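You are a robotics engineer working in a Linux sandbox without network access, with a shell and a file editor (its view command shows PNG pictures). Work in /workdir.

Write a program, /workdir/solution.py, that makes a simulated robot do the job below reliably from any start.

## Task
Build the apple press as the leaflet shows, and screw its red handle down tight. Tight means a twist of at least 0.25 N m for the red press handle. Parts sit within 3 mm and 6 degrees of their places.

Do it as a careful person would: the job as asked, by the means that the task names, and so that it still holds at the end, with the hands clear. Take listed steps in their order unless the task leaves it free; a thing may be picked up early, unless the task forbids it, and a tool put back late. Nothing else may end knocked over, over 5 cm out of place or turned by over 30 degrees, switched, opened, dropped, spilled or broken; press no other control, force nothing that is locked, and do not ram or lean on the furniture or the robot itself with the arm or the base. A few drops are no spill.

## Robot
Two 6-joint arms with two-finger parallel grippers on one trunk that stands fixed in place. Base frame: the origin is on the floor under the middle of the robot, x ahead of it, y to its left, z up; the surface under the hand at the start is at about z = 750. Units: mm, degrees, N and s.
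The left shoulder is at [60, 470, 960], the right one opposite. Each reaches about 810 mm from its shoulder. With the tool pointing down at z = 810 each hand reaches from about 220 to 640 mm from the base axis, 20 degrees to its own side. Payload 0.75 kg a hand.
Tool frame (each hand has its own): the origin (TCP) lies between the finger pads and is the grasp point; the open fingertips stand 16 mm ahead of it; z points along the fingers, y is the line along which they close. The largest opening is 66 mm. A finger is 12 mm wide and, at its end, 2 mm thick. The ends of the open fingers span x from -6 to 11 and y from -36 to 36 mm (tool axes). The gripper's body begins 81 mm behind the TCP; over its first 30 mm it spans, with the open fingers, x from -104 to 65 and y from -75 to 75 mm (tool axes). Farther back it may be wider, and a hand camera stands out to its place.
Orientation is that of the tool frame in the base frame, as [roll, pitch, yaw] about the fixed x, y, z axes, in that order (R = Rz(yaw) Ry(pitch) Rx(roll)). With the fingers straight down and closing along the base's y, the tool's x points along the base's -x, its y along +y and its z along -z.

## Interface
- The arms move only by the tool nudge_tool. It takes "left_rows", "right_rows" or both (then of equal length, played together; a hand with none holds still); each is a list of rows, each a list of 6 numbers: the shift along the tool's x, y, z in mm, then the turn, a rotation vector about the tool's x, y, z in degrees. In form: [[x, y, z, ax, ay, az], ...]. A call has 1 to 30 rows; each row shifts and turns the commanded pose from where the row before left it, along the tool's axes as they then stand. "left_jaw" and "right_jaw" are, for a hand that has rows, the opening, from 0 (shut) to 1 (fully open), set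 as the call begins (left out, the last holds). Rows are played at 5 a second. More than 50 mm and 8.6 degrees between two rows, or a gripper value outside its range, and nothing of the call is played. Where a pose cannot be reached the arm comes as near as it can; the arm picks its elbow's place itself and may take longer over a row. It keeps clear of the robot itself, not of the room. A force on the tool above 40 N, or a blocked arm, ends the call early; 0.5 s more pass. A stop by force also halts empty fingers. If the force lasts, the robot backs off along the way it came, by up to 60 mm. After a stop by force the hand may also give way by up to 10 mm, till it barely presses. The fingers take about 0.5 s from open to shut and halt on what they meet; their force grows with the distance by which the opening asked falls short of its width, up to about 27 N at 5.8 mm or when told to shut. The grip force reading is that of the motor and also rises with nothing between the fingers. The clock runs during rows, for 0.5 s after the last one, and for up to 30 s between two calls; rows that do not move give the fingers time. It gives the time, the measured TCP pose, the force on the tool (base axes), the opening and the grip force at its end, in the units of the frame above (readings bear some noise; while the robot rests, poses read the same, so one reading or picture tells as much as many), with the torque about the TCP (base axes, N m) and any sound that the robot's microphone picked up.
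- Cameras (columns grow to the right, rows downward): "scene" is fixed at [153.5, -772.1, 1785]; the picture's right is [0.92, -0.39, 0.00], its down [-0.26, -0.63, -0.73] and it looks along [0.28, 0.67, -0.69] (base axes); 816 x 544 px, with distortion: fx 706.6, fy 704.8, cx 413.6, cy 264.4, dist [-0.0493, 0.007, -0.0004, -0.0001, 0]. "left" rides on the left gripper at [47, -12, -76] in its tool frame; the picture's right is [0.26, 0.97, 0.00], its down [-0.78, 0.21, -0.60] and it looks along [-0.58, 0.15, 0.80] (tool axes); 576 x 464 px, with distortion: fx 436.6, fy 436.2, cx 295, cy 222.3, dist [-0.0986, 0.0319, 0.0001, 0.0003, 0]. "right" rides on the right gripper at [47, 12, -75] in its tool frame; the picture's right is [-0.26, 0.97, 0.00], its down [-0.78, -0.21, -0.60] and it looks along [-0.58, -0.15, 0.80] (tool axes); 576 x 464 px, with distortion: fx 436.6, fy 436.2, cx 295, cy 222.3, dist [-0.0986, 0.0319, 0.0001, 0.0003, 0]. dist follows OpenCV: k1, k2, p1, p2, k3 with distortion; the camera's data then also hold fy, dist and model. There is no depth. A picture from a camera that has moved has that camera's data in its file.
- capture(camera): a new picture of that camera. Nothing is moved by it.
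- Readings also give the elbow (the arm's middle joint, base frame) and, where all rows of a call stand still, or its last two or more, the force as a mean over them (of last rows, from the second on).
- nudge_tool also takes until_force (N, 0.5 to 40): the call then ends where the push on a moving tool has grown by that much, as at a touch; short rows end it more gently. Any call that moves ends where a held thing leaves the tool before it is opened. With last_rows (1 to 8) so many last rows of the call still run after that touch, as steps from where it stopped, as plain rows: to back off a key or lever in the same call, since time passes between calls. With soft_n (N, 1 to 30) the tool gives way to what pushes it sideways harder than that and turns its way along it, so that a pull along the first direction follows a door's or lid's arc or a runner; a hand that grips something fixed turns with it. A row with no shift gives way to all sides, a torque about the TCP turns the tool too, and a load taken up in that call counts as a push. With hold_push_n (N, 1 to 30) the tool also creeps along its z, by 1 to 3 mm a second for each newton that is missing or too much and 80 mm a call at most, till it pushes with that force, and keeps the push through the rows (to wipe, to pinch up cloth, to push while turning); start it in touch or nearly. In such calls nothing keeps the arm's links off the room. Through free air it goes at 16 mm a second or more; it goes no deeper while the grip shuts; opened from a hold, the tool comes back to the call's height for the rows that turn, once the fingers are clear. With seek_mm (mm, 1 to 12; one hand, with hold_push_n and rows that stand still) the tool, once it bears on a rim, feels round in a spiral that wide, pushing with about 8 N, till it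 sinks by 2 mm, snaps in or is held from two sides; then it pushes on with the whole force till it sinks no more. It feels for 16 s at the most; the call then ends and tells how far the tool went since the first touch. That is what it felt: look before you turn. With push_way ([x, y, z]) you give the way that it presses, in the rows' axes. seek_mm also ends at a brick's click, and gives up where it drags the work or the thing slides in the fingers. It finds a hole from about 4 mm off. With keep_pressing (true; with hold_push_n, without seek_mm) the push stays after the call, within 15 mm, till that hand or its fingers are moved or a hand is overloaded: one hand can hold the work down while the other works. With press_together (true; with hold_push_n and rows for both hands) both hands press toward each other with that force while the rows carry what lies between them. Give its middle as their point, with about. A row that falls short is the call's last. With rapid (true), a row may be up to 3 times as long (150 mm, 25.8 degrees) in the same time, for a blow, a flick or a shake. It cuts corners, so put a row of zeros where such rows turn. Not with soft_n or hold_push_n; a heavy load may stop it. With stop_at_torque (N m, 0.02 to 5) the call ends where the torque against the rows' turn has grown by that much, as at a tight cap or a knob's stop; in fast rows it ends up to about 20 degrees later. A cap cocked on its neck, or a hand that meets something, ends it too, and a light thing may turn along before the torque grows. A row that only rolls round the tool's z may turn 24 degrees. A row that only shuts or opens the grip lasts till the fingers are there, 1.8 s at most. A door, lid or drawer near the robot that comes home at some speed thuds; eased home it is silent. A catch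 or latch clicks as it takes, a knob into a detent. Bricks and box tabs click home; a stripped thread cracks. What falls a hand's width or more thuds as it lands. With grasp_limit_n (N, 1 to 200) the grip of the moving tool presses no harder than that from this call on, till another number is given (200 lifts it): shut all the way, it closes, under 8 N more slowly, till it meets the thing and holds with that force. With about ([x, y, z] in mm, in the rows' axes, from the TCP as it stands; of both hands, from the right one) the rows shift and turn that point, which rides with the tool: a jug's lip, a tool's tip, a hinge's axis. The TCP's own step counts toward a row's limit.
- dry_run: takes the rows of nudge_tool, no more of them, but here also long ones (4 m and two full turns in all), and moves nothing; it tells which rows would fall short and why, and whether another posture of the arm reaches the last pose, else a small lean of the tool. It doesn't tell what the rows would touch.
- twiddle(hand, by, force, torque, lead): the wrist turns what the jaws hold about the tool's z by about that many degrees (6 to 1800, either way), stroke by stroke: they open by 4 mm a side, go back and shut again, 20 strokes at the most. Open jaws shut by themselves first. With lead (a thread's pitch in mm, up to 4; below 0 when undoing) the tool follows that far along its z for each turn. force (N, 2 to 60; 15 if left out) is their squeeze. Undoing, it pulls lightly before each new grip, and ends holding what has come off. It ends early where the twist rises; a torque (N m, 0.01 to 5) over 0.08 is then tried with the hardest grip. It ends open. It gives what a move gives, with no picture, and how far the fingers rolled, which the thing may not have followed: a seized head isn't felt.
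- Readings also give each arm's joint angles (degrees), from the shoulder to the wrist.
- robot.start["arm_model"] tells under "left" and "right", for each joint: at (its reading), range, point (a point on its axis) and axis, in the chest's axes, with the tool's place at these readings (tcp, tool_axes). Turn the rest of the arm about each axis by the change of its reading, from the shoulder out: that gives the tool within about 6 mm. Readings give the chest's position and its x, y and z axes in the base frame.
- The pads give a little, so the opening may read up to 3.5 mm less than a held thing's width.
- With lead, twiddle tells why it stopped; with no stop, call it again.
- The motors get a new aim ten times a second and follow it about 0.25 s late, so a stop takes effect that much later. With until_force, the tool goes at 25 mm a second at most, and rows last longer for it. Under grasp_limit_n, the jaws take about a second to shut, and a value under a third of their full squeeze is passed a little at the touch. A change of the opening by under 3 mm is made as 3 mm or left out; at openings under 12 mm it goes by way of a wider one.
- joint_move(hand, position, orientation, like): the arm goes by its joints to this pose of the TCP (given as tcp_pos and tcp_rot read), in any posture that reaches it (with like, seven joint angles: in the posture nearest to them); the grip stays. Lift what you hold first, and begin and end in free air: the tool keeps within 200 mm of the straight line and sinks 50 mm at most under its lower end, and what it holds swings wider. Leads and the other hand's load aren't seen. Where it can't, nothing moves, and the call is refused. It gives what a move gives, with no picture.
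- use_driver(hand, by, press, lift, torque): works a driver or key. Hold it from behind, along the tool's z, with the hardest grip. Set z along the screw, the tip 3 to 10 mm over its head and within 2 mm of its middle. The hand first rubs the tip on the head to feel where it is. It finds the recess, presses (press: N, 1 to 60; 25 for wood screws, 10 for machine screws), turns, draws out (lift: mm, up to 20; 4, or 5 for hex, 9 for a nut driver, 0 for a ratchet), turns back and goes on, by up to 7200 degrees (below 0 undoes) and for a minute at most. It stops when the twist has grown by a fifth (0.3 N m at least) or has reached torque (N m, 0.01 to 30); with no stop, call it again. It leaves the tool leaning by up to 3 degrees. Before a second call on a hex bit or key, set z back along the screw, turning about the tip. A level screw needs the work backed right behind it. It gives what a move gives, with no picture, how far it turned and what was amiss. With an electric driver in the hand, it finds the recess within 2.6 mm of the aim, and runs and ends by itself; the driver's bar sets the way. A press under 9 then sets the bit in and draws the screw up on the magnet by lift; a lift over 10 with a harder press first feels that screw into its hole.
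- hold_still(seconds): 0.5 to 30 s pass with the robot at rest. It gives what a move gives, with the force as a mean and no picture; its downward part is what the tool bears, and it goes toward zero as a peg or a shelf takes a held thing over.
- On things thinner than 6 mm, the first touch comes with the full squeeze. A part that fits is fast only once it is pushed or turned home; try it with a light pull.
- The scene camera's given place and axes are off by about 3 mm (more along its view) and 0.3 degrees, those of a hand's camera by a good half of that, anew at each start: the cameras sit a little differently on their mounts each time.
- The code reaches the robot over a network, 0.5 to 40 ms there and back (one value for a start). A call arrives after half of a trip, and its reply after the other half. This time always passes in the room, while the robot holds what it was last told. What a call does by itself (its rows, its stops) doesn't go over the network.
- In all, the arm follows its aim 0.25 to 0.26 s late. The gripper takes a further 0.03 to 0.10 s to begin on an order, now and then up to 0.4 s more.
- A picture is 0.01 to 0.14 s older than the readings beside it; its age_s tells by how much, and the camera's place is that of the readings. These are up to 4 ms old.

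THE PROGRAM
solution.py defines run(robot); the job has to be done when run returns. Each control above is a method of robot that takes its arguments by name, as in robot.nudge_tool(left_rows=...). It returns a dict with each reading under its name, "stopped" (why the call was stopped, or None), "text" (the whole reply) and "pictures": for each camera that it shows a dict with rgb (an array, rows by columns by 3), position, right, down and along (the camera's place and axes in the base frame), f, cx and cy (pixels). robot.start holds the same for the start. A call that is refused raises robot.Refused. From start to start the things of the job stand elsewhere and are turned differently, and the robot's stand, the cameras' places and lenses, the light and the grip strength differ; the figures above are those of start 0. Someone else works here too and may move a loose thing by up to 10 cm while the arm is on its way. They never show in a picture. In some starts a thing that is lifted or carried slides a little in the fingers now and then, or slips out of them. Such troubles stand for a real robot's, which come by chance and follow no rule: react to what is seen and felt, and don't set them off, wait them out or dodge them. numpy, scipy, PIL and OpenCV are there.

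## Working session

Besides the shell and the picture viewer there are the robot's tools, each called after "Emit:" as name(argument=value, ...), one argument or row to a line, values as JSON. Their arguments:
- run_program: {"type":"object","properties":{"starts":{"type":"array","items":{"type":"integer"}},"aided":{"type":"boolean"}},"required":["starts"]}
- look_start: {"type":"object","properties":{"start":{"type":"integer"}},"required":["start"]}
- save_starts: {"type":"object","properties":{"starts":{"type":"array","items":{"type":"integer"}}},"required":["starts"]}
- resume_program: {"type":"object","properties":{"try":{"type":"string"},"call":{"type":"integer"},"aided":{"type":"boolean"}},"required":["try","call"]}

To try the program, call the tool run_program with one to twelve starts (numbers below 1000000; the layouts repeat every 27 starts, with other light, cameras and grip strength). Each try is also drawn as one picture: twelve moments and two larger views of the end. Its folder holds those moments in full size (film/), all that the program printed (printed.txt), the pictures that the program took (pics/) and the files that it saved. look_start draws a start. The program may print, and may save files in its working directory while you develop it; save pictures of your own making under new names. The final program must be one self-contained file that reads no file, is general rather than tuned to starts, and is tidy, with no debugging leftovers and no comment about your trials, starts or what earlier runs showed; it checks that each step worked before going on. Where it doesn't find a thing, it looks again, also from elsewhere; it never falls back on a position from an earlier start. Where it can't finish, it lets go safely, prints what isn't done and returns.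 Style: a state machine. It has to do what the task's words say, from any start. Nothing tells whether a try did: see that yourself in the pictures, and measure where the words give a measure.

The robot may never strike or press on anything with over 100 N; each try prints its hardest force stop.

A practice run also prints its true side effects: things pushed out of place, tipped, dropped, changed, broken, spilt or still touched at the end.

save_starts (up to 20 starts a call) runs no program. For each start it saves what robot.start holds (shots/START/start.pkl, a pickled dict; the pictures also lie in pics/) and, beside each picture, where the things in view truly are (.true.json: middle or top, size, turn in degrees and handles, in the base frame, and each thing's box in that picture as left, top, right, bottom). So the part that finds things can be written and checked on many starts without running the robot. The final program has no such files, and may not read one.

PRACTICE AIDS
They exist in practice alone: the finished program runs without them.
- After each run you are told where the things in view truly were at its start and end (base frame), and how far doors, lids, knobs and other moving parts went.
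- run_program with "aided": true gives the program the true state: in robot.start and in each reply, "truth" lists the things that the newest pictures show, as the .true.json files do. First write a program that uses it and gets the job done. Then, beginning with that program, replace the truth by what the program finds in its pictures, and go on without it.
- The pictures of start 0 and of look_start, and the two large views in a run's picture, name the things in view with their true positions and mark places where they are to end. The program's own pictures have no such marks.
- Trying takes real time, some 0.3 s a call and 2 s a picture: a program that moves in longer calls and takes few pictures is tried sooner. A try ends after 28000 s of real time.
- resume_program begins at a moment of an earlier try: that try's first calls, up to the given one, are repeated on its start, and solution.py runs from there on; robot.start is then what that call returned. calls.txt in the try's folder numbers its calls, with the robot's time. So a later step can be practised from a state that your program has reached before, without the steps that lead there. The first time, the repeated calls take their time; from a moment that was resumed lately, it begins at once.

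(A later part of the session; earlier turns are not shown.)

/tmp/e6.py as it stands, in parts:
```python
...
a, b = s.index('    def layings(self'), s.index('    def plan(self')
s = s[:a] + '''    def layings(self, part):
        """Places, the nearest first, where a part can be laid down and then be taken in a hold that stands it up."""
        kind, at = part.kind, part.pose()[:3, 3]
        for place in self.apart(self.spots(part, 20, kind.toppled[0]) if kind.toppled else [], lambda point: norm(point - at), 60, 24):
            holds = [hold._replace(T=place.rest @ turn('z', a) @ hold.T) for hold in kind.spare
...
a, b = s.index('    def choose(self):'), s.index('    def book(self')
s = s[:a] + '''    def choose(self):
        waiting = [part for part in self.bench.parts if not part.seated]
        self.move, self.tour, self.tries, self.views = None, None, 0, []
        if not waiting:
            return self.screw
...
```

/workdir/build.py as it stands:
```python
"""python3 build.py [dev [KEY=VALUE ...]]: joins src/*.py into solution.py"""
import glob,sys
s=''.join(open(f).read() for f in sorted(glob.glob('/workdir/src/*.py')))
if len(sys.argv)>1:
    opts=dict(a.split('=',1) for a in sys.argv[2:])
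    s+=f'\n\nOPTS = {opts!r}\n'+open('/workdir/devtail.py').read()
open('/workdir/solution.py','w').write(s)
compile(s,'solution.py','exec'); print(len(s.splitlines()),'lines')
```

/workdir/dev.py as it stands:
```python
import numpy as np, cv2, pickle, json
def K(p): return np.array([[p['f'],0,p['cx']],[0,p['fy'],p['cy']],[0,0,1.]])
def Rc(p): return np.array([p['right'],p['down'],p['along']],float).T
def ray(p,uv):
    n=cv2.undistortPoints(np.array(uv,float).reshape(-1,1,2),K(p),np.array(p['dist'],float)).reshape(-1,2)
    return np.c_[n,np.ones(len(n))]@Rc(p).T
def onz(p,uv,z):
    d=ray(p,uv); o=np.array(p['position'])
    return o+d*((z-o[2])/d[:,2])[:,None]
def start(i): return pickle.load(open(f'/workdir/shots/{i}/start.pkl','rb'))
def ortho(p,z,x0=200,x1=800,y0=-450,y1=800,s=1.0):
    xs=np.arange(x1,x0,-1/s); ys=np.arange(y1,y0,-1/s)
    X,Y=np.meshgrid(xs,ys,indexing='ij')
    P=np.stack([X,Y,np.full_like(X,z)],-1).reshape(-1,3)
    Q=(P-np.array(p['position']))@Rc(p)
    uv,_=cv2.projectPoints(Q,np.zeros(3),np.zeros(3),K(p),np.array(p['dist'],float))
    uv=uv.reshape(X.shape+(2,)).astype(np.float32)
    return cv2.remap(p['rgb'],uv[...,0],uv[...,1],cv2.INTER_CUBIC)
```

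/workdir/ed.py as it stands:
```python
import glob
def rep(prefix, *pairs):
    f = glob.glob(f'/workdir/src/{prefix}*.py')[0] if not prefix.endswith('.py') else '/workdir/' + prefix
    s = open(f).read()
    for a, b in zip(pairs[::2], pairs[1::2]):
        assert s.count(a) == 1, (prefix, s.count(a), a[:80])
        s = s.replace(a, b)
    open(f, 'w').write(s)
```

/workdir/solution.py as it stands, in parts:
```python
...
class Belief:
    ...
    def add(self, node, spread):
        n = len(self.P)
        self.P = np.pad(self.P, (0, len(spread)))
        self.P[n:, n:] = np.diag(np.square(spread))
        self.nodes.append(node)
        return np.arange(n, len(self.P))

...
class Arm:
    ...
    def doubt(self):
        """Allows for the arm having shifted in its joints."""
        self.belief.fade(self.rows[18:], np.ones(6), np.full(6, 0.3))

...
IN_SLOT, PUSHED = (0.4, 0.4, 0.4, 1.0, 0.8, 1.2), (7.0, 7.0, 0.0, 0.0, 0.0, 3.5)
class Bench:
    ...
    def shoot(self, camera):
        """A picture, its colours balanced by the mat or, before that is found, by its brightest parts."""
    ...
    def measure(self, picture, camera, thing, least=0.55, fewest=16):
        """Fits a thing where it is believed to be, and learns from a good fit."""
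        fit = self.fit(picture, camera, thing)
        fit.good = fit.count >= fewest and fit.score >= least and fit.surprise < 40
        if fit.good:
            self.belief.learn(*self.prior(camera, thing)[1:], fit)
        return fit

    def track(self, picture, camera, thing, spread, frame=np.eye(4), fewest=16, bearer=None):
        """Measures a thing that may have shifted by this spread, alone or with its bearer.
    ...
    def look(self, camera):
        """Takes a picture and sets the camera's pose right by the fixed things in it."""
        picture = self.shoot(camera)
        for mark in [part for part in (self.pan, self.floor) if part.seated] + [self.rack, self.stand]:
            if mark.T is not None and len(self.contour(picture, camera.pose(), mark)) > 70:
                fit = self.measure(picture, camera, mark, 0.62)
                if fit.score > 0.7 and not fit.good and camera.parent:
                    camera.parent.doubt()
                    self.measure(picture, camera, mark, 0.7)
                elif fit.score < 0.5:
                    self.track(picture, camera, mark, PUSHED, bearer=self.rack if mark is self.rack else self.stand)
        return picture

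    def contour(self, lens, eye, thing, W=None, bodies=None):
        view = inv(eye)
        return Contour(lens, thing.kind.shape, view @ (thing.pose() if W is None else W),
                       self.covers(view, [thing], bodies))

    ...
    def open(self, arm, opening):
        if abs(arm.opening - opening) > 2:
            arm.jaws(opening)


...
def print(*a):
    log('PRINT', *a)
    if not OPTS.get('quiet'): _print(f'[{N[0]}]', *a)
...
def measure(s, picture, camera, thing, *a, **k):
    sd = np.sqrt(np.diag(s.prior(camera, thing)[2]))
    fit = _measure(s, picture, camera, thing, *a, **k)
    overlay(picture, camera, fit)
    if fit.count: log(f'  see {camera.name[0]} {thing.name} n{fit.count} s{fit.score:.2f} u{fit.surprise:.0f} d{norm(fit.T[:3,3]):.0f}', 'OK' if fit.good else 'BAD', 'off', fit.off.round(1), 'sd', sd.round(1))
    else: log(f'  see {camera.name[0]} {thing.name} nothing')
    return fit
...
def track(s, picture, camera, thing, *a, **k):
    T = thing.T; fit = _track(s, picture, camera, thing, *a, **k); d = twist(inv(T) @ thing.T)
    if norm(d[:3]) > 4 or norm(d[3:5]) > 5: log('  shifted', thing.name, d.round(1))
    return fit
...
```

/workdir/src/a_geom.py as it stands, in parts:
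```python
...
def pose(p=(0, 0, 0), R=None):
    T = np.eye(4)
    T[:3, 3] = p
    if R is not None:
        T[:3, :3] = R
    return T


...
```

```bash
cd /workdir; cat > e1.py <<'EOF'
from ed import rep
rep('g_', '''        """Takes a picture and sets the camera's pose right by the fixed things in it."""
        picture = self.shoot(camera)
        for mark in [part for part in (self.pan, self.floor) if part.seated] + [self.rack, self.stand]:
            if mark.T is not None and len(self.contour(picture, camera.pose(), mark)) > 70:
                fit = self.measure(picture, camera, mark, 0.62)
                if fit.score > 0.7 and not fit.good and camera.parent:
                    camera.parent.doubt()
                    self.measure(picture, camera, mark, 0.7)
                elif fit.score < 0.5:
                    self.track(picture, camera, mark, PUSHED, bearer=self.rack if mark is self.rack else self.stand)
        return picture
''', '''        """Takes a picture and sets the camera's pose right by the fixed things in it, the best seen first.

        One that is in plain view and does not fit at all may have been pushed.
        """
        picture = self.shoot(camera)
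        marks = [part for part in (self.pan, self.floor) if part.seated] + [self.rack, self.stand]
        shown = {mark: len(self.contour(picture, camera.pose(), mark)) for mark in marks if mark.T is not None}
        steady = set()
        for mark in sorted((mark for mark in shown if shown[mark] > 70), key=shown.get, reverse=True):
            bearer = self.rack if mark is self.rack else self.stand
            fit = self.measure(picture, camera, mark, 0.62)
            if fit.score > 0.7 and not fit.good and camera.parent:
                camera.parent.doubt()
                self.measure(picture, camera, mark, 0.7)
            elif fit.score < 0.4 and fit.count > 110 and bearer not in steady:
                self.track(picture, camera, mark, PUSHED, bearer=bearer)
            if fit.score > 0.6:
                steady.add(bearer)
        return picture
''')
EOF
PYTHONPATH=/workdir python3 e1.py; python3 build.py; cat src/a_geom.py src/h_find.py; awk 'length>125' solution.py | wc -l; python3 -m pyflakes solution.py 2>&1 | head
```

```text
2545 lines
"""Builds the apple press: pan, slotted floor, twelve staves, hoop, piston, washer, handle."""
import itertools
from collections import namedtuple

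import cv2
import numpy as np
from numpy.linalg import inv, norm
from scipy.sparse import csr_matrix
from scipy.sparse.csgraph import dijkstra
from scipy.spatial import ConvexHull, cKDTree
from scipy.spatial.transform import Rotation

# ---------------------------------------------------------------- poses (4 x 4, mm and degrees)

UP = np.array([0.0, 0.0, 1.0])
RAD = np.pi / 180


def pose(p=(0, 0, 0), R=None):
    T = np.eye(4)
    T[:3, 3] = p
    if R is not None:
        T[:3, :3] = R
    return T


def shift(x=0.0, y=0.0, z=0.0):
    return pose((x, y, z))


def turn(axis, degrees):
    c, s = np.cos(degrees * RAD), np.sin(degrees * RAD)
    i, j = {'x': (1, 2), 'y': (2, 0), 'z': (0, 1)}[axis]
    T = np.tile(np.eye(4), np.shape(degrees) + (1, 1))
    T[..., i, i] = T[..., j, j] = c
    T[..., i, j], T[..., j, i] = -s, s
    return T


def apply(T, points):
    if T.ndim == 2:
        return np.asarray(points) @ T[:3, :3].T + T[:3, 3]
    return points @ np.swapaxes(T[..., :3, :3], -1, -2) + T[..., None, :3, 3]


def unit(v):
    return v / np.maximum(norm(v, axis=-1, keepdims=True), 1e-9)


def skew(v):
    return np.array([[0, -v[2], v[1]], [v[2], 0, -v[0]], [-v[1], v[0], 0]])


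def small(d):
    """The pose of a twist: three shifts in mm and a rotation vector in degrees."""
    return pose(d[:3], cv2.Rodrigues(np.array(d[3:], float) * RAD)[0])


def twist(T):
    return np.r_[T[:3, 3], Rotation.from_matrix(T[:3, :3]).as_rotvec(degrees=True)]


def adjoint(T):
    """Carries a small twist from the frame T into T's parent frame."""
    A = np.zeros((6, 6))
    A[:3, :3] = A[3:, 3:] = T[:3, :3]
    A[:3, 3:] = skew(T[:3, 3]) @ T[:3, :3] * RAD
    return A


def blend(A, B, s):
    return A @ small(s * twist(inv(A) @ B))


def wrap(degrees, period=360.0):
    return (degrees + period / 2) % period - period / 2


def yaw_of(T):
    return np.arctan2(T[1, 0] - T[0, 1], T[0, 0] + T[1, 1]) / RAD


def tilt_of(T):
    return np.arccos(np.clip(T[2, 2], -1, 1)) / RAD


def spread_out(points, n):
    """n of the points, each as far as can be from those before it."""
    gaps, chosen = norm(points - points.mean(axis=0), axis=1) + 1e3, []
    for _ in range(n):
        chosen.append(points[gaps.argmax()])
        gaps = np.minimum(gaps, norm(points - chosen[-1], axis=1))
    return np.array(chosen)


def distinct(features, merits, count, apart, among=800):
    """The indices of the best rows of features that lie apart from each other, best first."""
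    ranked, best = np.argsort(-merits)[:among], []
    while len(ranked) and len(best) < count:
        best.append(ranked[0])
        ranked = ranked[norm(features[ranked] - features[ranked[0]], axis=1) > apart]
    return best


# ---------------------------------------------------------------- shapes

def circle(r, z, n=24):
    a = np.arange(n) * 2 * np.pi / n
    return np.c_[r * np.cos(a), r * np.sin(a), np.full(n, float(z))]


def rectangle(w, h, z, corner=0.0):
    if not corner:
        return np.array([[w, h, 0], [-w, h, 0], [-w, -h, 0], [w, -h, 0]]) / 2 + [0, 0, z]
    arc = circle(corner, 0, 16)
    middles = rectangle(w - 2 * corner, h - 2 * corner, z)
    return np.vstack([m + arc[np.arange(4 * k, 4 * k + 5) % 16] for k, m in enumerate(middles)])


def box(x0, x1, y0, y1, z0, z1):
    return np.array(list(itertools.product((x0, x1), (y0, y1), (z0, z1))), float)


class Shape:
    """A body as convex solids (they hide and obstruct) and the edges that a camera sees."""

    def __init__(self, step=4.0):
        self.step = step
        self.planes, self.first, self.limbs, self.blobs, self.solids = np.zeros((0, 4)), [], [], [], []
        self.points, self.tangents, self.corners = (np.zeros((0, 3)) for _ in range(3))

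    def solid(self, *corners):
        """Adds the hull of some corners; its sharp edges get a plane of their own, for truer distances."""
        corners = np.vstack(corners)
        hull = ConvexHull(corners)
        sums = (hull.equations[:, None] + hull.equations[hull.neighbors]).reshape(-1, 4)
        sums = sums[norm(sums[:, :3], axis=1) < 1.2]
        planes = np.vstack([hull.equations, sums / norm(sums[:, :3], axis=1)[:, None]])
        self.first.append(len(self.planes))
        self.planes = np.vstack([self.planes, np.unique(planes.round(4), axis=0)])
        self.solids.append(corners[hull.vertices])
        self.corners = np.vstack(self.solids)
        self.middle = (self.corners.min(axis=0) + self.corners.max(axis=0)) / 2
        self.radius = norm(self.corners - self.middle, axis=1).max()
        return self

    def edge(self, points, tangents):
        self.points = np.vstack([self.points, points])
        self.tangents = np.vstack([self.tangents, unit(np.broadcast_to(tangents, points.shape))])
        return self

    def line(self, a, b):
        a, b = np.asarray(a, float), np.asarray(b, float)
        n = max(1, round(norm(b - a) / self.step))
        return self.edge(a + (np.arange(n)[:, None] + 0.5) / n * (b - a), b - a)

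    def loop(self, corners):
        for a, b in zip(corners, np.roll(corners, -1, axis=0)):
            self.line(a, b)
        return self

    def rim(self, r, z):
        points = circle(r, z, max(16, round(2 * np.pi * r / self.step)))
        return self.edge(points, np.cross(UP, points))

    def sides(self, low, high):
        for a, b in zip(low, high):
            self.line(a, b)
        return self

    def rod(self, r0, z0, r1, z1, T=np.eye(4)):
        """A round side whose ends are no edges."""
        self.limbs.append((r0, z0, r1, z1, T))
        return self.solid(apply(T, circle(r0, z0)), apply(T, circle(r1, z1)))

    def blob(self, *corners):
        """A rounded solid, of which only the silhouette shows."""
        self.blobs.append(self.solid(*corners).solids[-1])
        return self

    def drum(self, r, z0, z1, top=None):
        top = r if top is None else top
        return self.rim(r, z0).rim(top, z1).rod(r, z0, top, z1)

    def ring(self, r, bore, z0, z1):
        self.rim(r, z0).rim(r, z1).rim(bore, z0).rim(bore, z1).limbs.append((r, z0, r, z1, np.eye(4)))
        rings = [circle(r, z0), circle(r, z1), circle(bore * 1.009, z0), circle(bore * 1.009, z1)]
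        for k in range(24):
            self.solid(*[ring[[k - 1, k]] for ring in rings])
        return self

    def outline(self, eye):
        """Points and tangents of all edges, with the limbs of round sides as seen from eye."""
        points, tangents = [self.points], [self.tangents]
        for r0, z0, r1, z1, T in self.limbs:
            x, y, z = (eye - T[:3, 3]) @ T[:3, :3]
            r = r0 + (r1 - r0) * (z - z0) / (z1 - z0)
            if abs(r) >= np.hypot(x, y):
                continue
            n = max(1, round((z1 - z0) / self.step))
            for a in np.arctan2(y, x) + np.array([1, -1]) * np.arccos(r / np.hypot(x, y)):
                low, high = apply(T, [[r0 * np.cos(a), r0 * np.sin(a), z0], [r1 * np.cos(a), r1 * np.sin(a), z1]])
                points.append(low + (np.arange(n)[:, None] + 0.5) / n * (high - low))
                tangents.append(np.tile(unit(high - low), (n, 1)))
        for corners in self.blobs:
            ahead = corners.mean(axis=0) - eye
            flat = (corners - eye) * (ahead @ ahead / np.maximum((corners - eye) @ ahead, 1))[:, None]
            ring = ConvexHull(flat @ np.linalg.svd(ahead[None])[2][1:].T).vertices
            ring = np.r_[ring, ring[0]]
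            ways = np.diff(flat[ring], axis=0)
            ends = np.r_[0, np.cumsum(norm(ways, axis=1))]
            at = np.arange(0, min(ends[-1], 600), self.step)
            points.append(np.array([np.interp(at, ends, axis) for axis in corners[ring].T]).T)
            tangents.append(unit(ways[np.searchsorted(ends, at, 'right') - 1]))
        return np.vstack(points), np.vstack(tangents)

    def distance(self, points):
        heights = points @ self.planes[:, :3].T + self.planes[:, 3]
        return np.maximum.reduceat(heights, self.first, axis=1).min(axis=1)

    def hides(self, eye, points, grow):
        """Which points lie behind the solids, each grown by grow mm, as seen from eye."""
        way = points - eye
        nearest = np.clip(way @ (self.middle - eye) / (way ** 2).sum(axis=1), 0, 1)
        hidden = norm(eye + nearest[:, None] * way - self.middle, axis=1) < self.radius + 2 * abs(grow)
        if hidden.any():
            rate = way[hidden] @ self.planes[:, :3].T
            rate[np.abs(rate) < 1e-9] = 1e-9
            at = (grow - self.planes[:, :3] @ eye - self.planes[:, 3]) / rate
            enter = np.maximum.reduceat(np.where(rate < 0, at, 0.0), self.first, axis=1)
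            leave = np.minimum.reduceat(np.where(rate > 0, at, 1.0), self.first, axis=1)
            hidden[hidden] = (np.maximum(enter, 0) < np.minimum(leave, 1)).any(axis=1)
        return hidden


# ---------------------------------------------------------------- finding things

ROOM = np.array([220.0, 820, -480, 800])
SCAN_TURNS = {'mat': [0], 'stand': range(0, 90, 10), 'full rack': range(0, 180, 6), 'floor': (0, 10, 20),
              'handle': range(0, 180, 15)}
COCKED = (2.0, 2.0, 11.0, 8.0, 8.0, 4.0)
LIKE_TURNS = {'pan': range(0, 360, 4), 'floor': (0, 30, 60), 'handle': range(0, 180, 6)}


class Finder:
    """Finds things whose place is not known, and how they lie."""

    def __init__(self, bench):
        self.bench, self.dismissed = bench, []

    def area(self, near=None, reach=130.0):
        """The part of the table in which to look: all of it till the mat is known, then round the mat and near."""
        area = ROOM
        if self.bench.mat.T is not None:
            corners = apply(self.bench.mat.pose(), self.bench.mat.kind.shape.corners)[:, :2]
            area = np.c_[corners.min(axis=0) - (40, 120), corners.max(axis=0) + 120].ravel()
        if near is None:
            return area
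        return np.clip(np.repeat(near[:2], 2) + reach * np.array([-1, 1, -1, 1]), area[[0, 0, 2, 2]] - [0, -9] * 2,
                       area[[1, 1, 3, 3]] - [9, 0] * 2)

    def focus(self, camera):
        """The point of the table that a hand's camera faces; None for the scene camera."""
        eye = camera.pose()
        return eye[:3, 3] + eye[:3, 2] * (eye[2, 3] - TABLE) / max(0.3, -eye[2, 2]) if camera.parent else None

    def flat(self, W):
        """Whether a thing at this pose stands upright at the level of the mat."""
        return tilt_of(W) < 3 and abs(W[2, 3] - self.bench.top.T[2, 3]) < 7

    def rests(self, thing, name):
        """The ways in which a thing may stand, as poses over the room's origin."""
        rests = [self.bench.top.pose() @ turn('z', yaw) for yaw in SCAN_TURNS.get(name, [0])]
        if thing.T is not None and not self.flat(thing.pose()):
            rests.append(shift(*-thing.pose()[:2, 3]) @ thing.pose())
        return rests

    def spot(self, picture, camera, thing, area, least=0.95):
        """Scans an area of a picture for a thing that stands on the mat, and takes in its pose if it is there."""
        bench, view = self.bench, inv(camera.pose())
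        name = 'full rack' if thing is bench.rack else thing.name
        kind = KINDS[name]
        others = bench.covers(view, [thing])
        paint = picture.paint(kind.colour, [body for body in others if body[0].radius < 400])
        found = []
        for merit, W in scan(picture, view, kind, self.rests(thing, name), area, paint, others, bench.rng)[:3]:
            if merit > 0.62 and not any(best > merit + 0.3 for best, _, _ in found):
                fit, flat = self.settle(picture, view, kind, W, others)
                fit = self.orient(picture, kind, fit, LIKE_TURNS.get(name, ()), others)
                if fit.count >= 16:
                    found.append((fit.score + 0.5 * picture.share(paint, apply(fit.T, kind.core)), fit, flat))
        merit, fit, flat = max(found, key=lambda place: place[0], default=(0, None, None))
        if merit < least:
            return False
        T = inv(bench.top.pose()) @ camera.pose() @ fit.T
        if flat and self.flat(camera.pose() @ fit.T):
            thing.put(bench.top, shift(*T[:2, 3]) @ turn('z', yaw_of(T)), (20, 20, 0.25, 0.2, 0.2, 8))
        else:
            thing.put(bench.top, T, (20, 20, 5, 5, 5, 8))
        if name == 'full rack':
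            self.fill_rack()
        bench.adopt(picture, camera, thing, fit)
        return True

    def clues(self, picture, view, part):
        """A map of a part's colour, undecided where things of a like colour are known to be."""
        bench, grey = self.bench, part.kind.colour == GREY
        unlike = [thing for thing in bench.things() if thing is part or not thing.kind.resembles(part.kind)]
        paint = picture.paint(part.kind.colour, bench.covers(view, unlike, None if grey else []), 0.45)
        if grey:
            paint *= picture.fill(np.full_like(paint, 0.45), apply(view @ bench.mat.pose(), bench.mat.kind.shape.points), 1.0)
        return paint

    def retrieve(self, picture, camera, part, area, berths):
        """Looks for a part that may lie anyhow in an area, or sit in one of the places berths."""
        bench, kind, view = self.bench, part.kind, inv(camera.pose())
        others = bench.covers(view, [part])
        bodies = [(thing.kind.shape, thing.pose()) for thing in bench.things([part])]
        ground = Ground(bodies, area, bench.mat.pose()[2, 3] - MAT)
        guesses = [(berth.pose(), np.array(COCKED) / 2, np.eye(3), 0.08, []) for berth in berths]
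        for W in rummage(picture, view, kind, ground, self.clues(picture, view, part), bench.rng)[:8]:
            guesses.append((W, np.r_[3, 3, 3, np.maximum(3 / kind.gyration / RAD, (0, 0, 10))], np.eye(3), 0.0, bodies))
            V = ground.level(kind, W)
            if V is not None:
                guesses.append((V, np.array([5, 5, 0.4, 0.3, 0.3, 8]), V[:3, :3].T, 0.06, bodies))
        paint, found = picture.paint(kind.colour), []
        for W, spread, axes, bonus, solid in guesses:
            frame = pose(kind.shape.middle, axes)
            root = adjoint(frame) * spread
            fit = search(picture, kind.shape, view @ W, root @ root.T, others, bench.rng)
            fit = self.orient(picture, kind, fit, LIKE_TURNS.get(part.name, ()), others)
            core = self.telling(view, part, fit.T)
            sunk = -bench.gaps(apply(camera.pose() @ fit.T, kind.skin)[None], np.zeros(len(kind.skin)), solid)[0]
            if any(norm(apply(camera.pose() @ fit.T, kind.shape.middle) - place) < 20 for place in self.dismissed):
                continue
            if fit.count >= 35 and len(core) > 0.28 * len(kind.core) and sunk < 4 and (part.name == 'stave' or fit.variety() > 0.1):
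                found.append((fit.merit + 0.5 * picture.share(paint, core) + bonus, fit, 1.5 * spread, frame))
        merit, fit, spread, frame = max(found, key=lambda place: place[0], default=(0, None, None, None))
        if merit < 1.12:
            return False
        part.put(bench.mat, inv(view @ bench.mat.pose()) @ fit.T, spread, frame)
        bench.adopt(picture, camera, part, fit)
        return True

    def telling(self, view, part, T):
        """The points of a part, at the pose T in a camera, whose colour tells whether it is there.

        They are not hidden and, for a stave, not seen before another stave.
        """
        core = apply(T, part.kind.core)
        lines = [(cover, core, -1.5) for cover in self.bench.covers(view, [part])]
        if part.name == 'stave':
            lines += [((stave.kind.shape, view @ stave.pose(), 0), 2 * core, 0.0) for stave in self.bench.staves
                      if stave is not part and stave.T is not None]
        return core[~np.any([shape.hides(inv(W)[:3, 3], apply(inv(W), ends), grow) for (shape, W, _), ends, grow in lines], axis=0)]

    def confirm(self, picture, camera, part):
        """Whether a part is seen where it is believed to be; of the turns that look much alike, the best is taken."""
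        bench = self.bench
        if part.name in LIKE_TURNS:
            fit = bench.fit(picture, camera, part)
            best = self.orient(picture, part.kind, fit, LIKE_TURNS[part.name], bench.covers(inv(camera.pose()), [part]))
            turned = yaw_of(inv(fit.T) @ best.T)
            if abs(turned) > 12 and best.score > fit.score:
                part.relabel(turn('z', turned))
                part.loosen((0, 0, 0, 0, 0, 6))
        fit = bench.measure(picture, camera, part, 0.7)
        if fit.good and part.name == 'stave':
            core = self.telling(inv(camera.pose()), part, fit.T)
            return len(core) < 4 or picture.share(picture.paint(WOOD), core) > 0.5
        return fit.good

    def tell_faces(self, picture, camera, hoop):
        """Sets right which way up the hoop is: its top is plain, its underside an open channel with edges in it."""
        view = inv(camera.pose())
        eye = inv(view @ hoop.pose())[:3, 3]
        spokes = apply(view @ hoop.pose(), np.vstack([circle(r, HOOP * (eye[2] > 0), 36) for r in np.arange(48, 57.1, 0.5)]))
        pixels = picture.project(spokes)
        seen = picture.inside(pixels)
        for shape, T, _ in self.bench.covers(view, [hoop]):
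            seen &= ~shape.hides(inv(T)[:3, 3], apply(inv(T), spokes), 2.0)
        u, v = np.where(seen, pixels.T + 0.5, 0).astype(int)
        edged = (picture.gaps[:, v, u].min(axis=0) == 0).reshape(-1, 36).any(axis=0)[seen.reshape(-1, 36).all(axis=0)]
        if len(edged) > 11 and abs(eye[2]) > 0.45 * norm(eye) and (edged.mean() > 0.5) == (eye[2] > 0):
            hoop.relabel(HOOP_OVER)

    def dismiss(self, part):
        """Takes what was seen for something else, until the search has come to its end."""
        self.dismissed.append(apply(part.pose(), part.kind.shape.middle))
        part.lose()

    def review(self, picture, camera, near, but):
        """Checks the loose parts round a place; True if one of them is found to have been moved."""
        moved = False
        for part in self.bench.parts:
            if part is not but and part.parent in (self.bench.top, self.bench.mat):
                was = part.pose()[:3, 3]
                if norm((was - near)[:2]) < 170 + part.kind.shape.radius and not self.bench.measure(picture, camera, part).good:
                    self.spot(picture, camera, part, self.area(was), 1.15)
                    moved = moved or norm(part.pose()[:3, 3] - was) > 6
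        return moved

    def tour(self, near=None):
        """Pictures of the table, each with its camera: of a likely place, then of all, then of piece by piece."""
        bench = self.bench
        area = self.area()
        spots = [np.array([x, y, TABLE]) for x in np.arange(area[0] + 80, area[1] - 60, 150)
                 for y in np.arange(area[2] + 130, area[3] - 60, 160)]
        if near is not None:
            near = np.r_[near[:2], TABLE]
            spots = [near] + sorted(spots + [near], key=lambda spot: norm(spot - near))
        for k, spot in enumerate(spots):
            if k == (near is not None):
                for rank in range(2):
                    for arm in bench.arms:
                        bench.park(arm, rank)
                    yield bench.shoot(bench.scene), bench.scene
            camera = bench.overlook(spot)
            if camera:
                yield bench.look(camera), camera

    def fill_rack(self):
        for stave, hole in zip(self.bench.staves, HOLES):
            stave.put(self.bench.rack, hole, IN_SLOT)

    def leanings(self, kind, W):
        """The ways in which a part near W may hang over the mat's edge."""
        mat = self.bench.mat
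        if mat.T is None or not kind.holds:
            return
        T, size = inv(mat.pose()) @ W, mat.kind.shape.corners.max(axis=0)
        for axis in (0, 1):
            out = np.eye(3)[axis] * np.sign(T[axis, 3])
            if T[:3, 3] @ out > size[axis] - 22:
                for tilt in (0, 7, 14, 22, 32, 44):
                    L = small(np.r_[0, 0, 0, tilt * np.cross(UP, out)]) @ (turn('z', yaw_of(T)) if tilt_of(T) < 50 else pose(R=T[:3, :3]))
                    yield mat.pose() @ shift(*T[:2, 3], -MAT - apply(L, kind.shape.corners)[:, 2].min()) @ L

    def settle(self, picture, view, kind, W, others):
        """The best fit of a thing found near W, and whether it stands flat on the mat."""
        def attempt(V, spread):
            return search(picture, kind.shape, view @ V, np.diag(np.square(spread)), others, self.bench.rng)

        best, flat, mat = attempt(W, (3, 3, 1.5, 0.6, 0.6, 6) if self.flat(W) else (3, 3, 3, 4, 4, 4)), True, self.bench.mat
        eye, seen = inv(view)[:3, 3], apply(W, kind.shape.middle)
        for V in self.leanings(kind, W):
            middle = apply(V, kind.shape.middle)
            V = pose(eye + (seen - eye) * (middle[2] - eye[2]) / (seen[2] - eye[2]) - middle) @ V
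            if tilt_of(V) < 50 and unit(eye - middle) @ V[:3, 2] < 0.2:
                continue
            fit = attempt(V, (4, 4, 2, 4, 4, 8))
            sunk = -mat.kind.shape.distance(apply(inv(view @ mat.pose()) @ fit.T, kind.shape.corners)).min()
            if fit.count >= 16 and fit.merit - 0.03 * max(0, sunk - 1.5) > best.merit + 0.05 * flat:
                best, flat = fit, False
        return best, flat

    @staticmethod
    def orient(picture, kind, fit, turns, others):
        """Of the turns that leave a part looking much the same, the one that fits best."""
        def support(degrees):
            contour = Contour(picture, kind.shape, fit.T @ turn('z', degrees), others)
            return (contour.offsets(2.0)[1] - 0.5).sum() if len(contour) else -np.inf

        if not turns or fit.count < 16:
            return fit
        T = fit.T @ turn('z', max(turns, key=support))
        return Fit(picture, kind.shape, T, np.diag(np.square([2, 2, 1, 0.5, 0.5, 4])), others, T)
19
python3.13: No module named pyflakes
```

```bash
cd /workdir; python3 - <<'EOF'
import ast,re,collections
s=open('solution.py').read(); t=ast.parse(s)
names=collections.Counter(re.findall(r'[A-Za-z_]\w*',s))
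for n in ast.walk(t):
    if isinstance(n,(ast.FunctionDef,ast.ClassDef)) and names[n.name]<2: print('unused def',n.name)
    if isinstance(n,ast.Name) and isinstance(n.ctx,ast.Store) and names[n.id]<2: print('unused name',n.id,n.lineno)
    if isinstance(n,ast.Attribute) and isinstance(n.ctx,ast.Store) and names[n.attr]<2: print('unused attr',n.attr,n.lineno)
    if isinstance(n,ast.alias) and names[(n.asname or n.name)]<2: print('unused import',n.name)
    if isinstance(n,ast.FunctionDef):
        st={x.id for x in ast.walk(n) if isinstance(x,ast.Name) and isinstance(x.ctx,ast.Store)}|{a.arg for a in n.args.args}
        ld={x.id for x in ast.walk(n) if isinstance(x,ast.Name) and isinstance(x.ctx,ast.Load)}
        u=st-ld-{'_','self'}
        if u: print('in',n.name,u)
EOF
grep -n '#' solution.py | grep -v -- '-----' | cut -c1-170; awk 'length>124{print FILENAME":"FNR": "length": "$0}' src/*.py | cut -c5-220
```

```text
unused def rays
unused def __len__
in grasp {'arm'}
305:# A way to hold a part: the tool's pose in the part's frame, the width between the fingers,
306:# how good it is, and how high over its place the part has to be let go: where the fingers find
307:# no room lower down, or where a part that is held by its rim would wedge on the collar.
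379:# Colours are ranges of log(red / green) and log(green / blue).
b_parts.py:96: 125:         found.append(hold._replace(T=shift((r + chord) / 2, -ends.mean()) @ hold.T, width=round(r - (2 * bore + chord) / 3)))
b_parts.py:166: 127:     'hoop': Kind(Shape().ring(61.8, 43.2, 0, HOOP), GREY, circle(52.5, 19, 16), ROUND, 0.15, hoop_grips(LEANS + (62, -62)), 15,
b_parts.py:168: 125:     'piston': Kind(Shape(3).solid(circle(40.3, 0), circle(42, 1.7)).drum(42, 1.7, 8).drum(12.75, 8, 82).rim(6.35, 82), GREEN,
c_vision.py:274: 128:         ups = np.array([(rest @ turn('z', a))[2, :3] for rest in [np.eye(4)] + kind.toppled for a in range(0, 360, kind.sides)])
c_vision.py:277: 133:         V = (pose(middle) @ small(np.r_[0, 0, 0, unit(np.cross(up, UP)) * np.arccos(min(up[2], 1)) / RAD]) @ pose(-middle) @ W)[None]
c_vision.py:300: 131:             merits = 0.35 * merits + picture.lined(view @ W, kind.shape.points[rims], kind.shape.tangents[rims], 1.2 + 0.7 * reach)
g_bench.py:84: 125:         root = adjoint(inv(T) @ sight) * np.r_[np.array([0.5, 0.5, depth]) * max(0.25, norm(middle) / 1000), tilt, tilt, 0.1]
g_bench.py:192: 126:         path = np.concatenate([ways[:, None] * [[0.5], [1]], ways[:, None] + np.arange(6, lift + 1, 6)[:, None] * UP], axis=1)
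g_bench.py:286: 129:         if self.clearance(arm, np.array([goal, *ahead]), other.bodies(), WIDEST, arm.held).min() < MARGIN + 5 and not other.held:
g_bench.py:356: 129:             costs += 1.5 * np.exp(-(norm(tool_at(arm.side, q)[:, :3, 3] - tool_at(arm.side, earlier)[:3, 3], axis=1) / 110) ** 2)
h_find.py:78: 126:             paint *= picture.fill(np.full_like(paint, 0.45), apply(view @ bench.mat.pose(), bench.mat.kind.shape.points), 1.0)
h_find.py:103: 132:             if fit.count >= 35 and len(core) > 0.28 * len(kind.core) and sunk < 4 and (part.name == 'stave' or fit.variety() > 0.1):
h_find.py:122: 132:         return core[~np.any([shape.hides(inv(W)[:3, 3], apply(inv(W), ends), grow) for (shape, W, _), ends, grow in lines], axis=0)]
h_find.py:144: 125:         spokes = apply(view @ hoop.pose(), np.vstack([circle(r, HOOP * (eye[2] > 0), 36) for r in np.arange(48, 57.1, 0.5)]))
h_find.py:165: 128:                 if norm((was - near)[:2]) < 170 + part.kind.shape.radius and not self.bench.measure(picture, camera, part).good:
h_find.py:203: 138:                     L = small(np.r_[0, 0, 0, tilt * np.cross(UP, out)]) @ (turn('z', yaw_of(T)) if tilt_of(T) < 50 else pose(R=T[:3, :3]))
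i_plan.py:69: 125:         ways = [tools @ shift(z=-s * BACK_OFF) for s in (0.2, 0.55, 1)] + [shift(z=s * rise) @ tools for s in (0.3, 0.65, 1)]
i_plan.py:169: 137:         free = np.array([bench.gaps(apply(bench.mat.pose() @ spots @ turn('z', spin), points), np.zeros(len(points)), others, margin + 1)
i_plan.py:172: 125:         return [Place(bench.mat, T, ANGLES[spins], [5.0], rest=rest) for T, spins in zip(spots, free) if spins.mean() > 0.45]
i_plan.py:199: 133:         for place in self.apart(self.spots(part, 20, kind.toppled[0]) if kind.spare else [], lambda point: norm(point - at), 60, 24):
i_plan.py:202: 125:             merits = self.rate(self.bench.nearer(place.pose()[:3, 3]), part, [hold for hold in holds if hold.T[2, 2] < -0.5],
i_plan.py:203: 129:                                place.pose(), LIFT, np.isin(ANGLES, place.spins[::2]), lambda width: width + 20, astride=False)[0]
i_plan.py:209: 125:         """The next move towards getting one of these like parts to a seat, the first if it can be; None if there is none."""
i_plan.py:218: 127:             moves += [self.pair(fitter, part, seat, self.picks(fitter, part, part.pose(), tight), drops) for part in parts[:3]]
j_job.py:222: 133:         cases = [(self.part, place.pose() @ shift(z=height) @ place.rest, arm.bodies(q)) for height, q in zip(heights[:2], postures)]
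j_job.py:289: 135:             self.shift_held(*[self.tool(level, small(np.r_[reach * c, reach * s, 0, reach * s / 2, -reach * c / 2, reach * c * s * 2]))
j_job.py:413: 130:         handle.put(bench.stand, shift(z=T[2, 3] - PITCH * turned / 360) @ turn('z', yaw_of(T) - turned), (0.3, 0.3, 0.6, 1, 1, 8))
```

```bash
cd /workdir; grep -n "rays" src/*.py devtail.py mock.py off.py | head; sed -n '/def rays/,/^$/p' src/c_vision.py; sed -n '1,125p' src/c_vision.py
```

```text
src/c_vision.py:43:    def rays(self, pixels):
src/d_kinematics.py:44:    return np.stack(np.broadcast_arrays(*angles), axis=-1) / RAD
mock.py:22:        s.rays={c:Picture(d).rays(np.stack(np.meshgrid(np.arange(d['rgb'].shape[1]),np.arange(d['rgb'].shape[0])),-1).reshape(-1,2)).reshape(d['rgb'].shape[:2]+(3,)).astype(np.float32) for c,d in S0['pictures'].items()}
mock.py:89:        C=s.lens['scene'].told if camera=='scene' else s.tool(camera)@MOUNTS[camera]; V=inv(C); rays=s.rays[camera]; H,Wd=rays.shape[:2]
mock.py:100:                r=rays[v0:v1,u0:u1]@B[:3,:3].T.astype(np.float32)
    def rays(self, pixels):
        K = np.array([[self.focal[0], 0, self.centre[0]], [0, self.focal[1], self.centre[1]], [0, 0, 1]])
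        flat = cv2.undistortPoints(np.array(pixels, float).reshape(-1, 1, 2), K, self.dist)[:, 0]
        return np.c_[flat, np.ones(len(flat))]



# ---------------------------------------------------------------- fitting shapes to pictures

class Picture:
    """A camera picture, its edges, and its projection (points in the camera's frame)."""
    BINS = 12

    def __init__(self, data):
        self.rgb = np.ascontiguousarray(data['rgb'])
        self.height, self.width = self.rgb.shape[:2]
        self.focal = np.array([data['f'], data.get('fy', data['f'])])
        self.centre = np.array([data['cx'], data['cy']])
        self.dist = np.array(data.get('dist', np.zeros(5)), float)
        axes = np.array([data['right'], data['down'], data['along']], float).T
        self.told = pose(data['position'], Rotation.from_matrix(axes).as_matrix())
        self.smooth = cv2.GaussianBlur(self.rgb.astype(np.float32), (0, 0), 0.9)
        self.gx = cv2.Sobel(self.smooth, cv2.CV_32F, 1, 0, scale=1 / 8)
        self.gy = cv2.Sobel(self.smooth, cv2.CV_32F, 0, 1, scale=1 / 8)
        xx, yy, xy = (self.gx ** 2).mean(2), (self.gy ** 2).mean(2), (self.gx * self.gy).mean(2)
        strength = np.sqrt((xx + yy + np.hypot(xx - yy, 2 * xy)) / 2)
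        angle = np.arctan2(2 * xy, xx - yy) / 2
        self.cast = np.zeros(2)
        self.faint = max(0.7, 2.3 * float(np.median(strength)))
        nx, ny = 64 * strength * np.cos(angle), 64 * strength * np.sin(angle)
        edges = cv2.Canny(nx.astype(np.int16), ny.astype(np.int16), 64 * self.faint,
                          64 * 1.7 * self.faint, L2gradient=True) > 0
        self.gaps = np.empty((self.BINS, self.height, self.width), np.uint8)
        for b in range(self.BINS):
            alike = edges & (np.abs(wrap(angle / RAD - b * 180 / self.BINS, 180)) < 17)
            gap = cv2.distanceTransform((~alike).astype(np.uint8), cv2.DIST_L2, 5)
            self.gaps[b] = np.minimum(gap * 4, 255)

    def project(self, points):
        x, y = (points[..., :2] / np.maximum(points[..., 2:], 1.0)).T
        k1, k2, p1, p2, k3 = self.dist
        r2 = np.minimum(x * x + y * y, 1.5)
        gain = 1 + r2 * (k1 + r2 * (k2 + r2 * k3))
        u = x * gain + 2 * p1 * x * y + p2 * (r2 + 2 * x * x)
        v = y * gain + 2 * p2 * x * y + p1 * (r2 + 2 * y * y)
        return np.array([u, v]).T * self.focal + self.centre

    def rays(self, pixels):
        K = np.array([[self.focal[0], 0, self.centre[0]], [0, self.focal[1], self.centre[1]], [0, 0, 1]])
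        flat = cv2.undistortPoints(np.array(pixels, float).reshape(-1, 1, 2), K, self.dist)[:, 0]
        return np.c_[flat, np.ones(len(flat))]

    def inside(self, pixels, margin=3):
        return ((pixels >= margin) & (pixels < np.array([self.width, self.height]) - margin - 1)).all(-1)

    def hues(self):
        """log(red / green) and log(green / blue), less the camera's colour cast."""
        return -np.diff(np.log(self.smooth + 8), axis=2) - self.cast

    def paint(self, colour, known=(), blank=0.0):
        """A map of where the picture has this colour; the known bodies are blanked."""
        a, b = np.moveaxis(self.hues(), 2, 0)
        mask = ((a > colour[0]) & (a < colour[1]) & (b > colour[2]) & (b < colour[3])).astype(np.float32)
        for shape, T, _ in known:
            for corners in shape.solids:
                self.fill(mask, apply(T, corners), blank)
        return cv2.GaussianBlur(mask, (0, 0), 1.0)

    def fill(self, image, points, value):
        """Fills the hull of the points that lie before the camera."""
        points = points[points[:, 2] > 15]
        if len(points) > 2:
            cv2.fillConvexPoly(image, cv2.convexHull(self.project(points).round().astype(np.int32)), value)
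        return image

    def lined(self, T, points, tangents, reach):
        """For each pose T, the share of these edge points that lie within about reach mm of a like edge."""
        seen = apply(T, points)
        pixels = self.project(seen)
        along = self.project(apply(T, points + tangents)) - pixels
        bins = np.round(np.arctan2(-along[..., 0], along[..., 1]) / np.pi * self.BINS).astype(int) % self.BINS
        inside = self.inside(pixels) & (seen[..., 2] > 15)
        u, v = np.moveaxis(np.where(inside[..., None], pixels + 0.5, 0).astype(int), 2, 0)
        gaps = self.gaps[bins, v, u] / 4 * seen[..., 2] / self.focal[0]
        weights = norm(along, axis=2) * np.abs(seen[..., 2]) / self.focal[0]
        return (np.exp(-0.5 * (gaps / reach) ** 2) * inside * weights).mean(axis=1)

    def share(self, paint, points):
        """For each row of points, the share of them that shows the paint."""
        pixels = self.project(points.reshape(-1, 3))
        seen = self.inside(pixels) & (points[..., 2].ravel() > 15)
        u, v = np.where(seen, pixels.T + 0.5, 0).astype(int)
        return (paint[v, u] * seen).reshape(points.shape[:-1]).mean(axis=-1)

    @staticmethod
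    def sample(image, pixels):
        pixels = pixels.astype(np.float32)
        return cv2.remap(image, pixels[..., 0], pixels[..., 1], cv2.INTER_LINEAR,
                         borderMode=cv2.BORDER_REPLICATE)


class Contour:
    """The visible edges of a shape at the pose T in a picture, and how they move with the pose."""

    def __init__(self, picture, shape, T, others=()):
        eye = inv(T)[:3, 3]
        points, tangents = shape.outline(eye)
        seen = apply(T, points)
        keep = (seen[:, 2] > 15) & picture.inside(picture.project(seen))
        for other, place, grow in [(shape, T, -0.25)] + list(others):
            if keep.any():
                back = inv(place)
                keep[keep] = ~other.hides(back[:3, 3], apply(back, seen[keep]), grow)
        self.picture, self.points, self.tangents = picture, points[keep], tangents[keep]
        self.place(T)
        long = self.length > 0.25 * picture.focal[0] / apply(T, self.points)[:, 2]
        self.points, self.tangents = self.points[long], self.tangents[long]
        self.place(T)

    def __len__(self):
        return len(self.points)

    def place(self, T):
        project, seen = self.picture.project, apply(T, self.points)
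        self.pixels = project(seen)
        along = project(seen + self.tangents @ T[:3, :3].T) - self.pixels
        self.length = norm(along, axis=1)
        self.normals = unit(along)[:, ::-1] * [1, -1]
        self.motion = np.empty((len(seen), 2, 6))
        for k, axis in enumerate(np.eye(3)):
```

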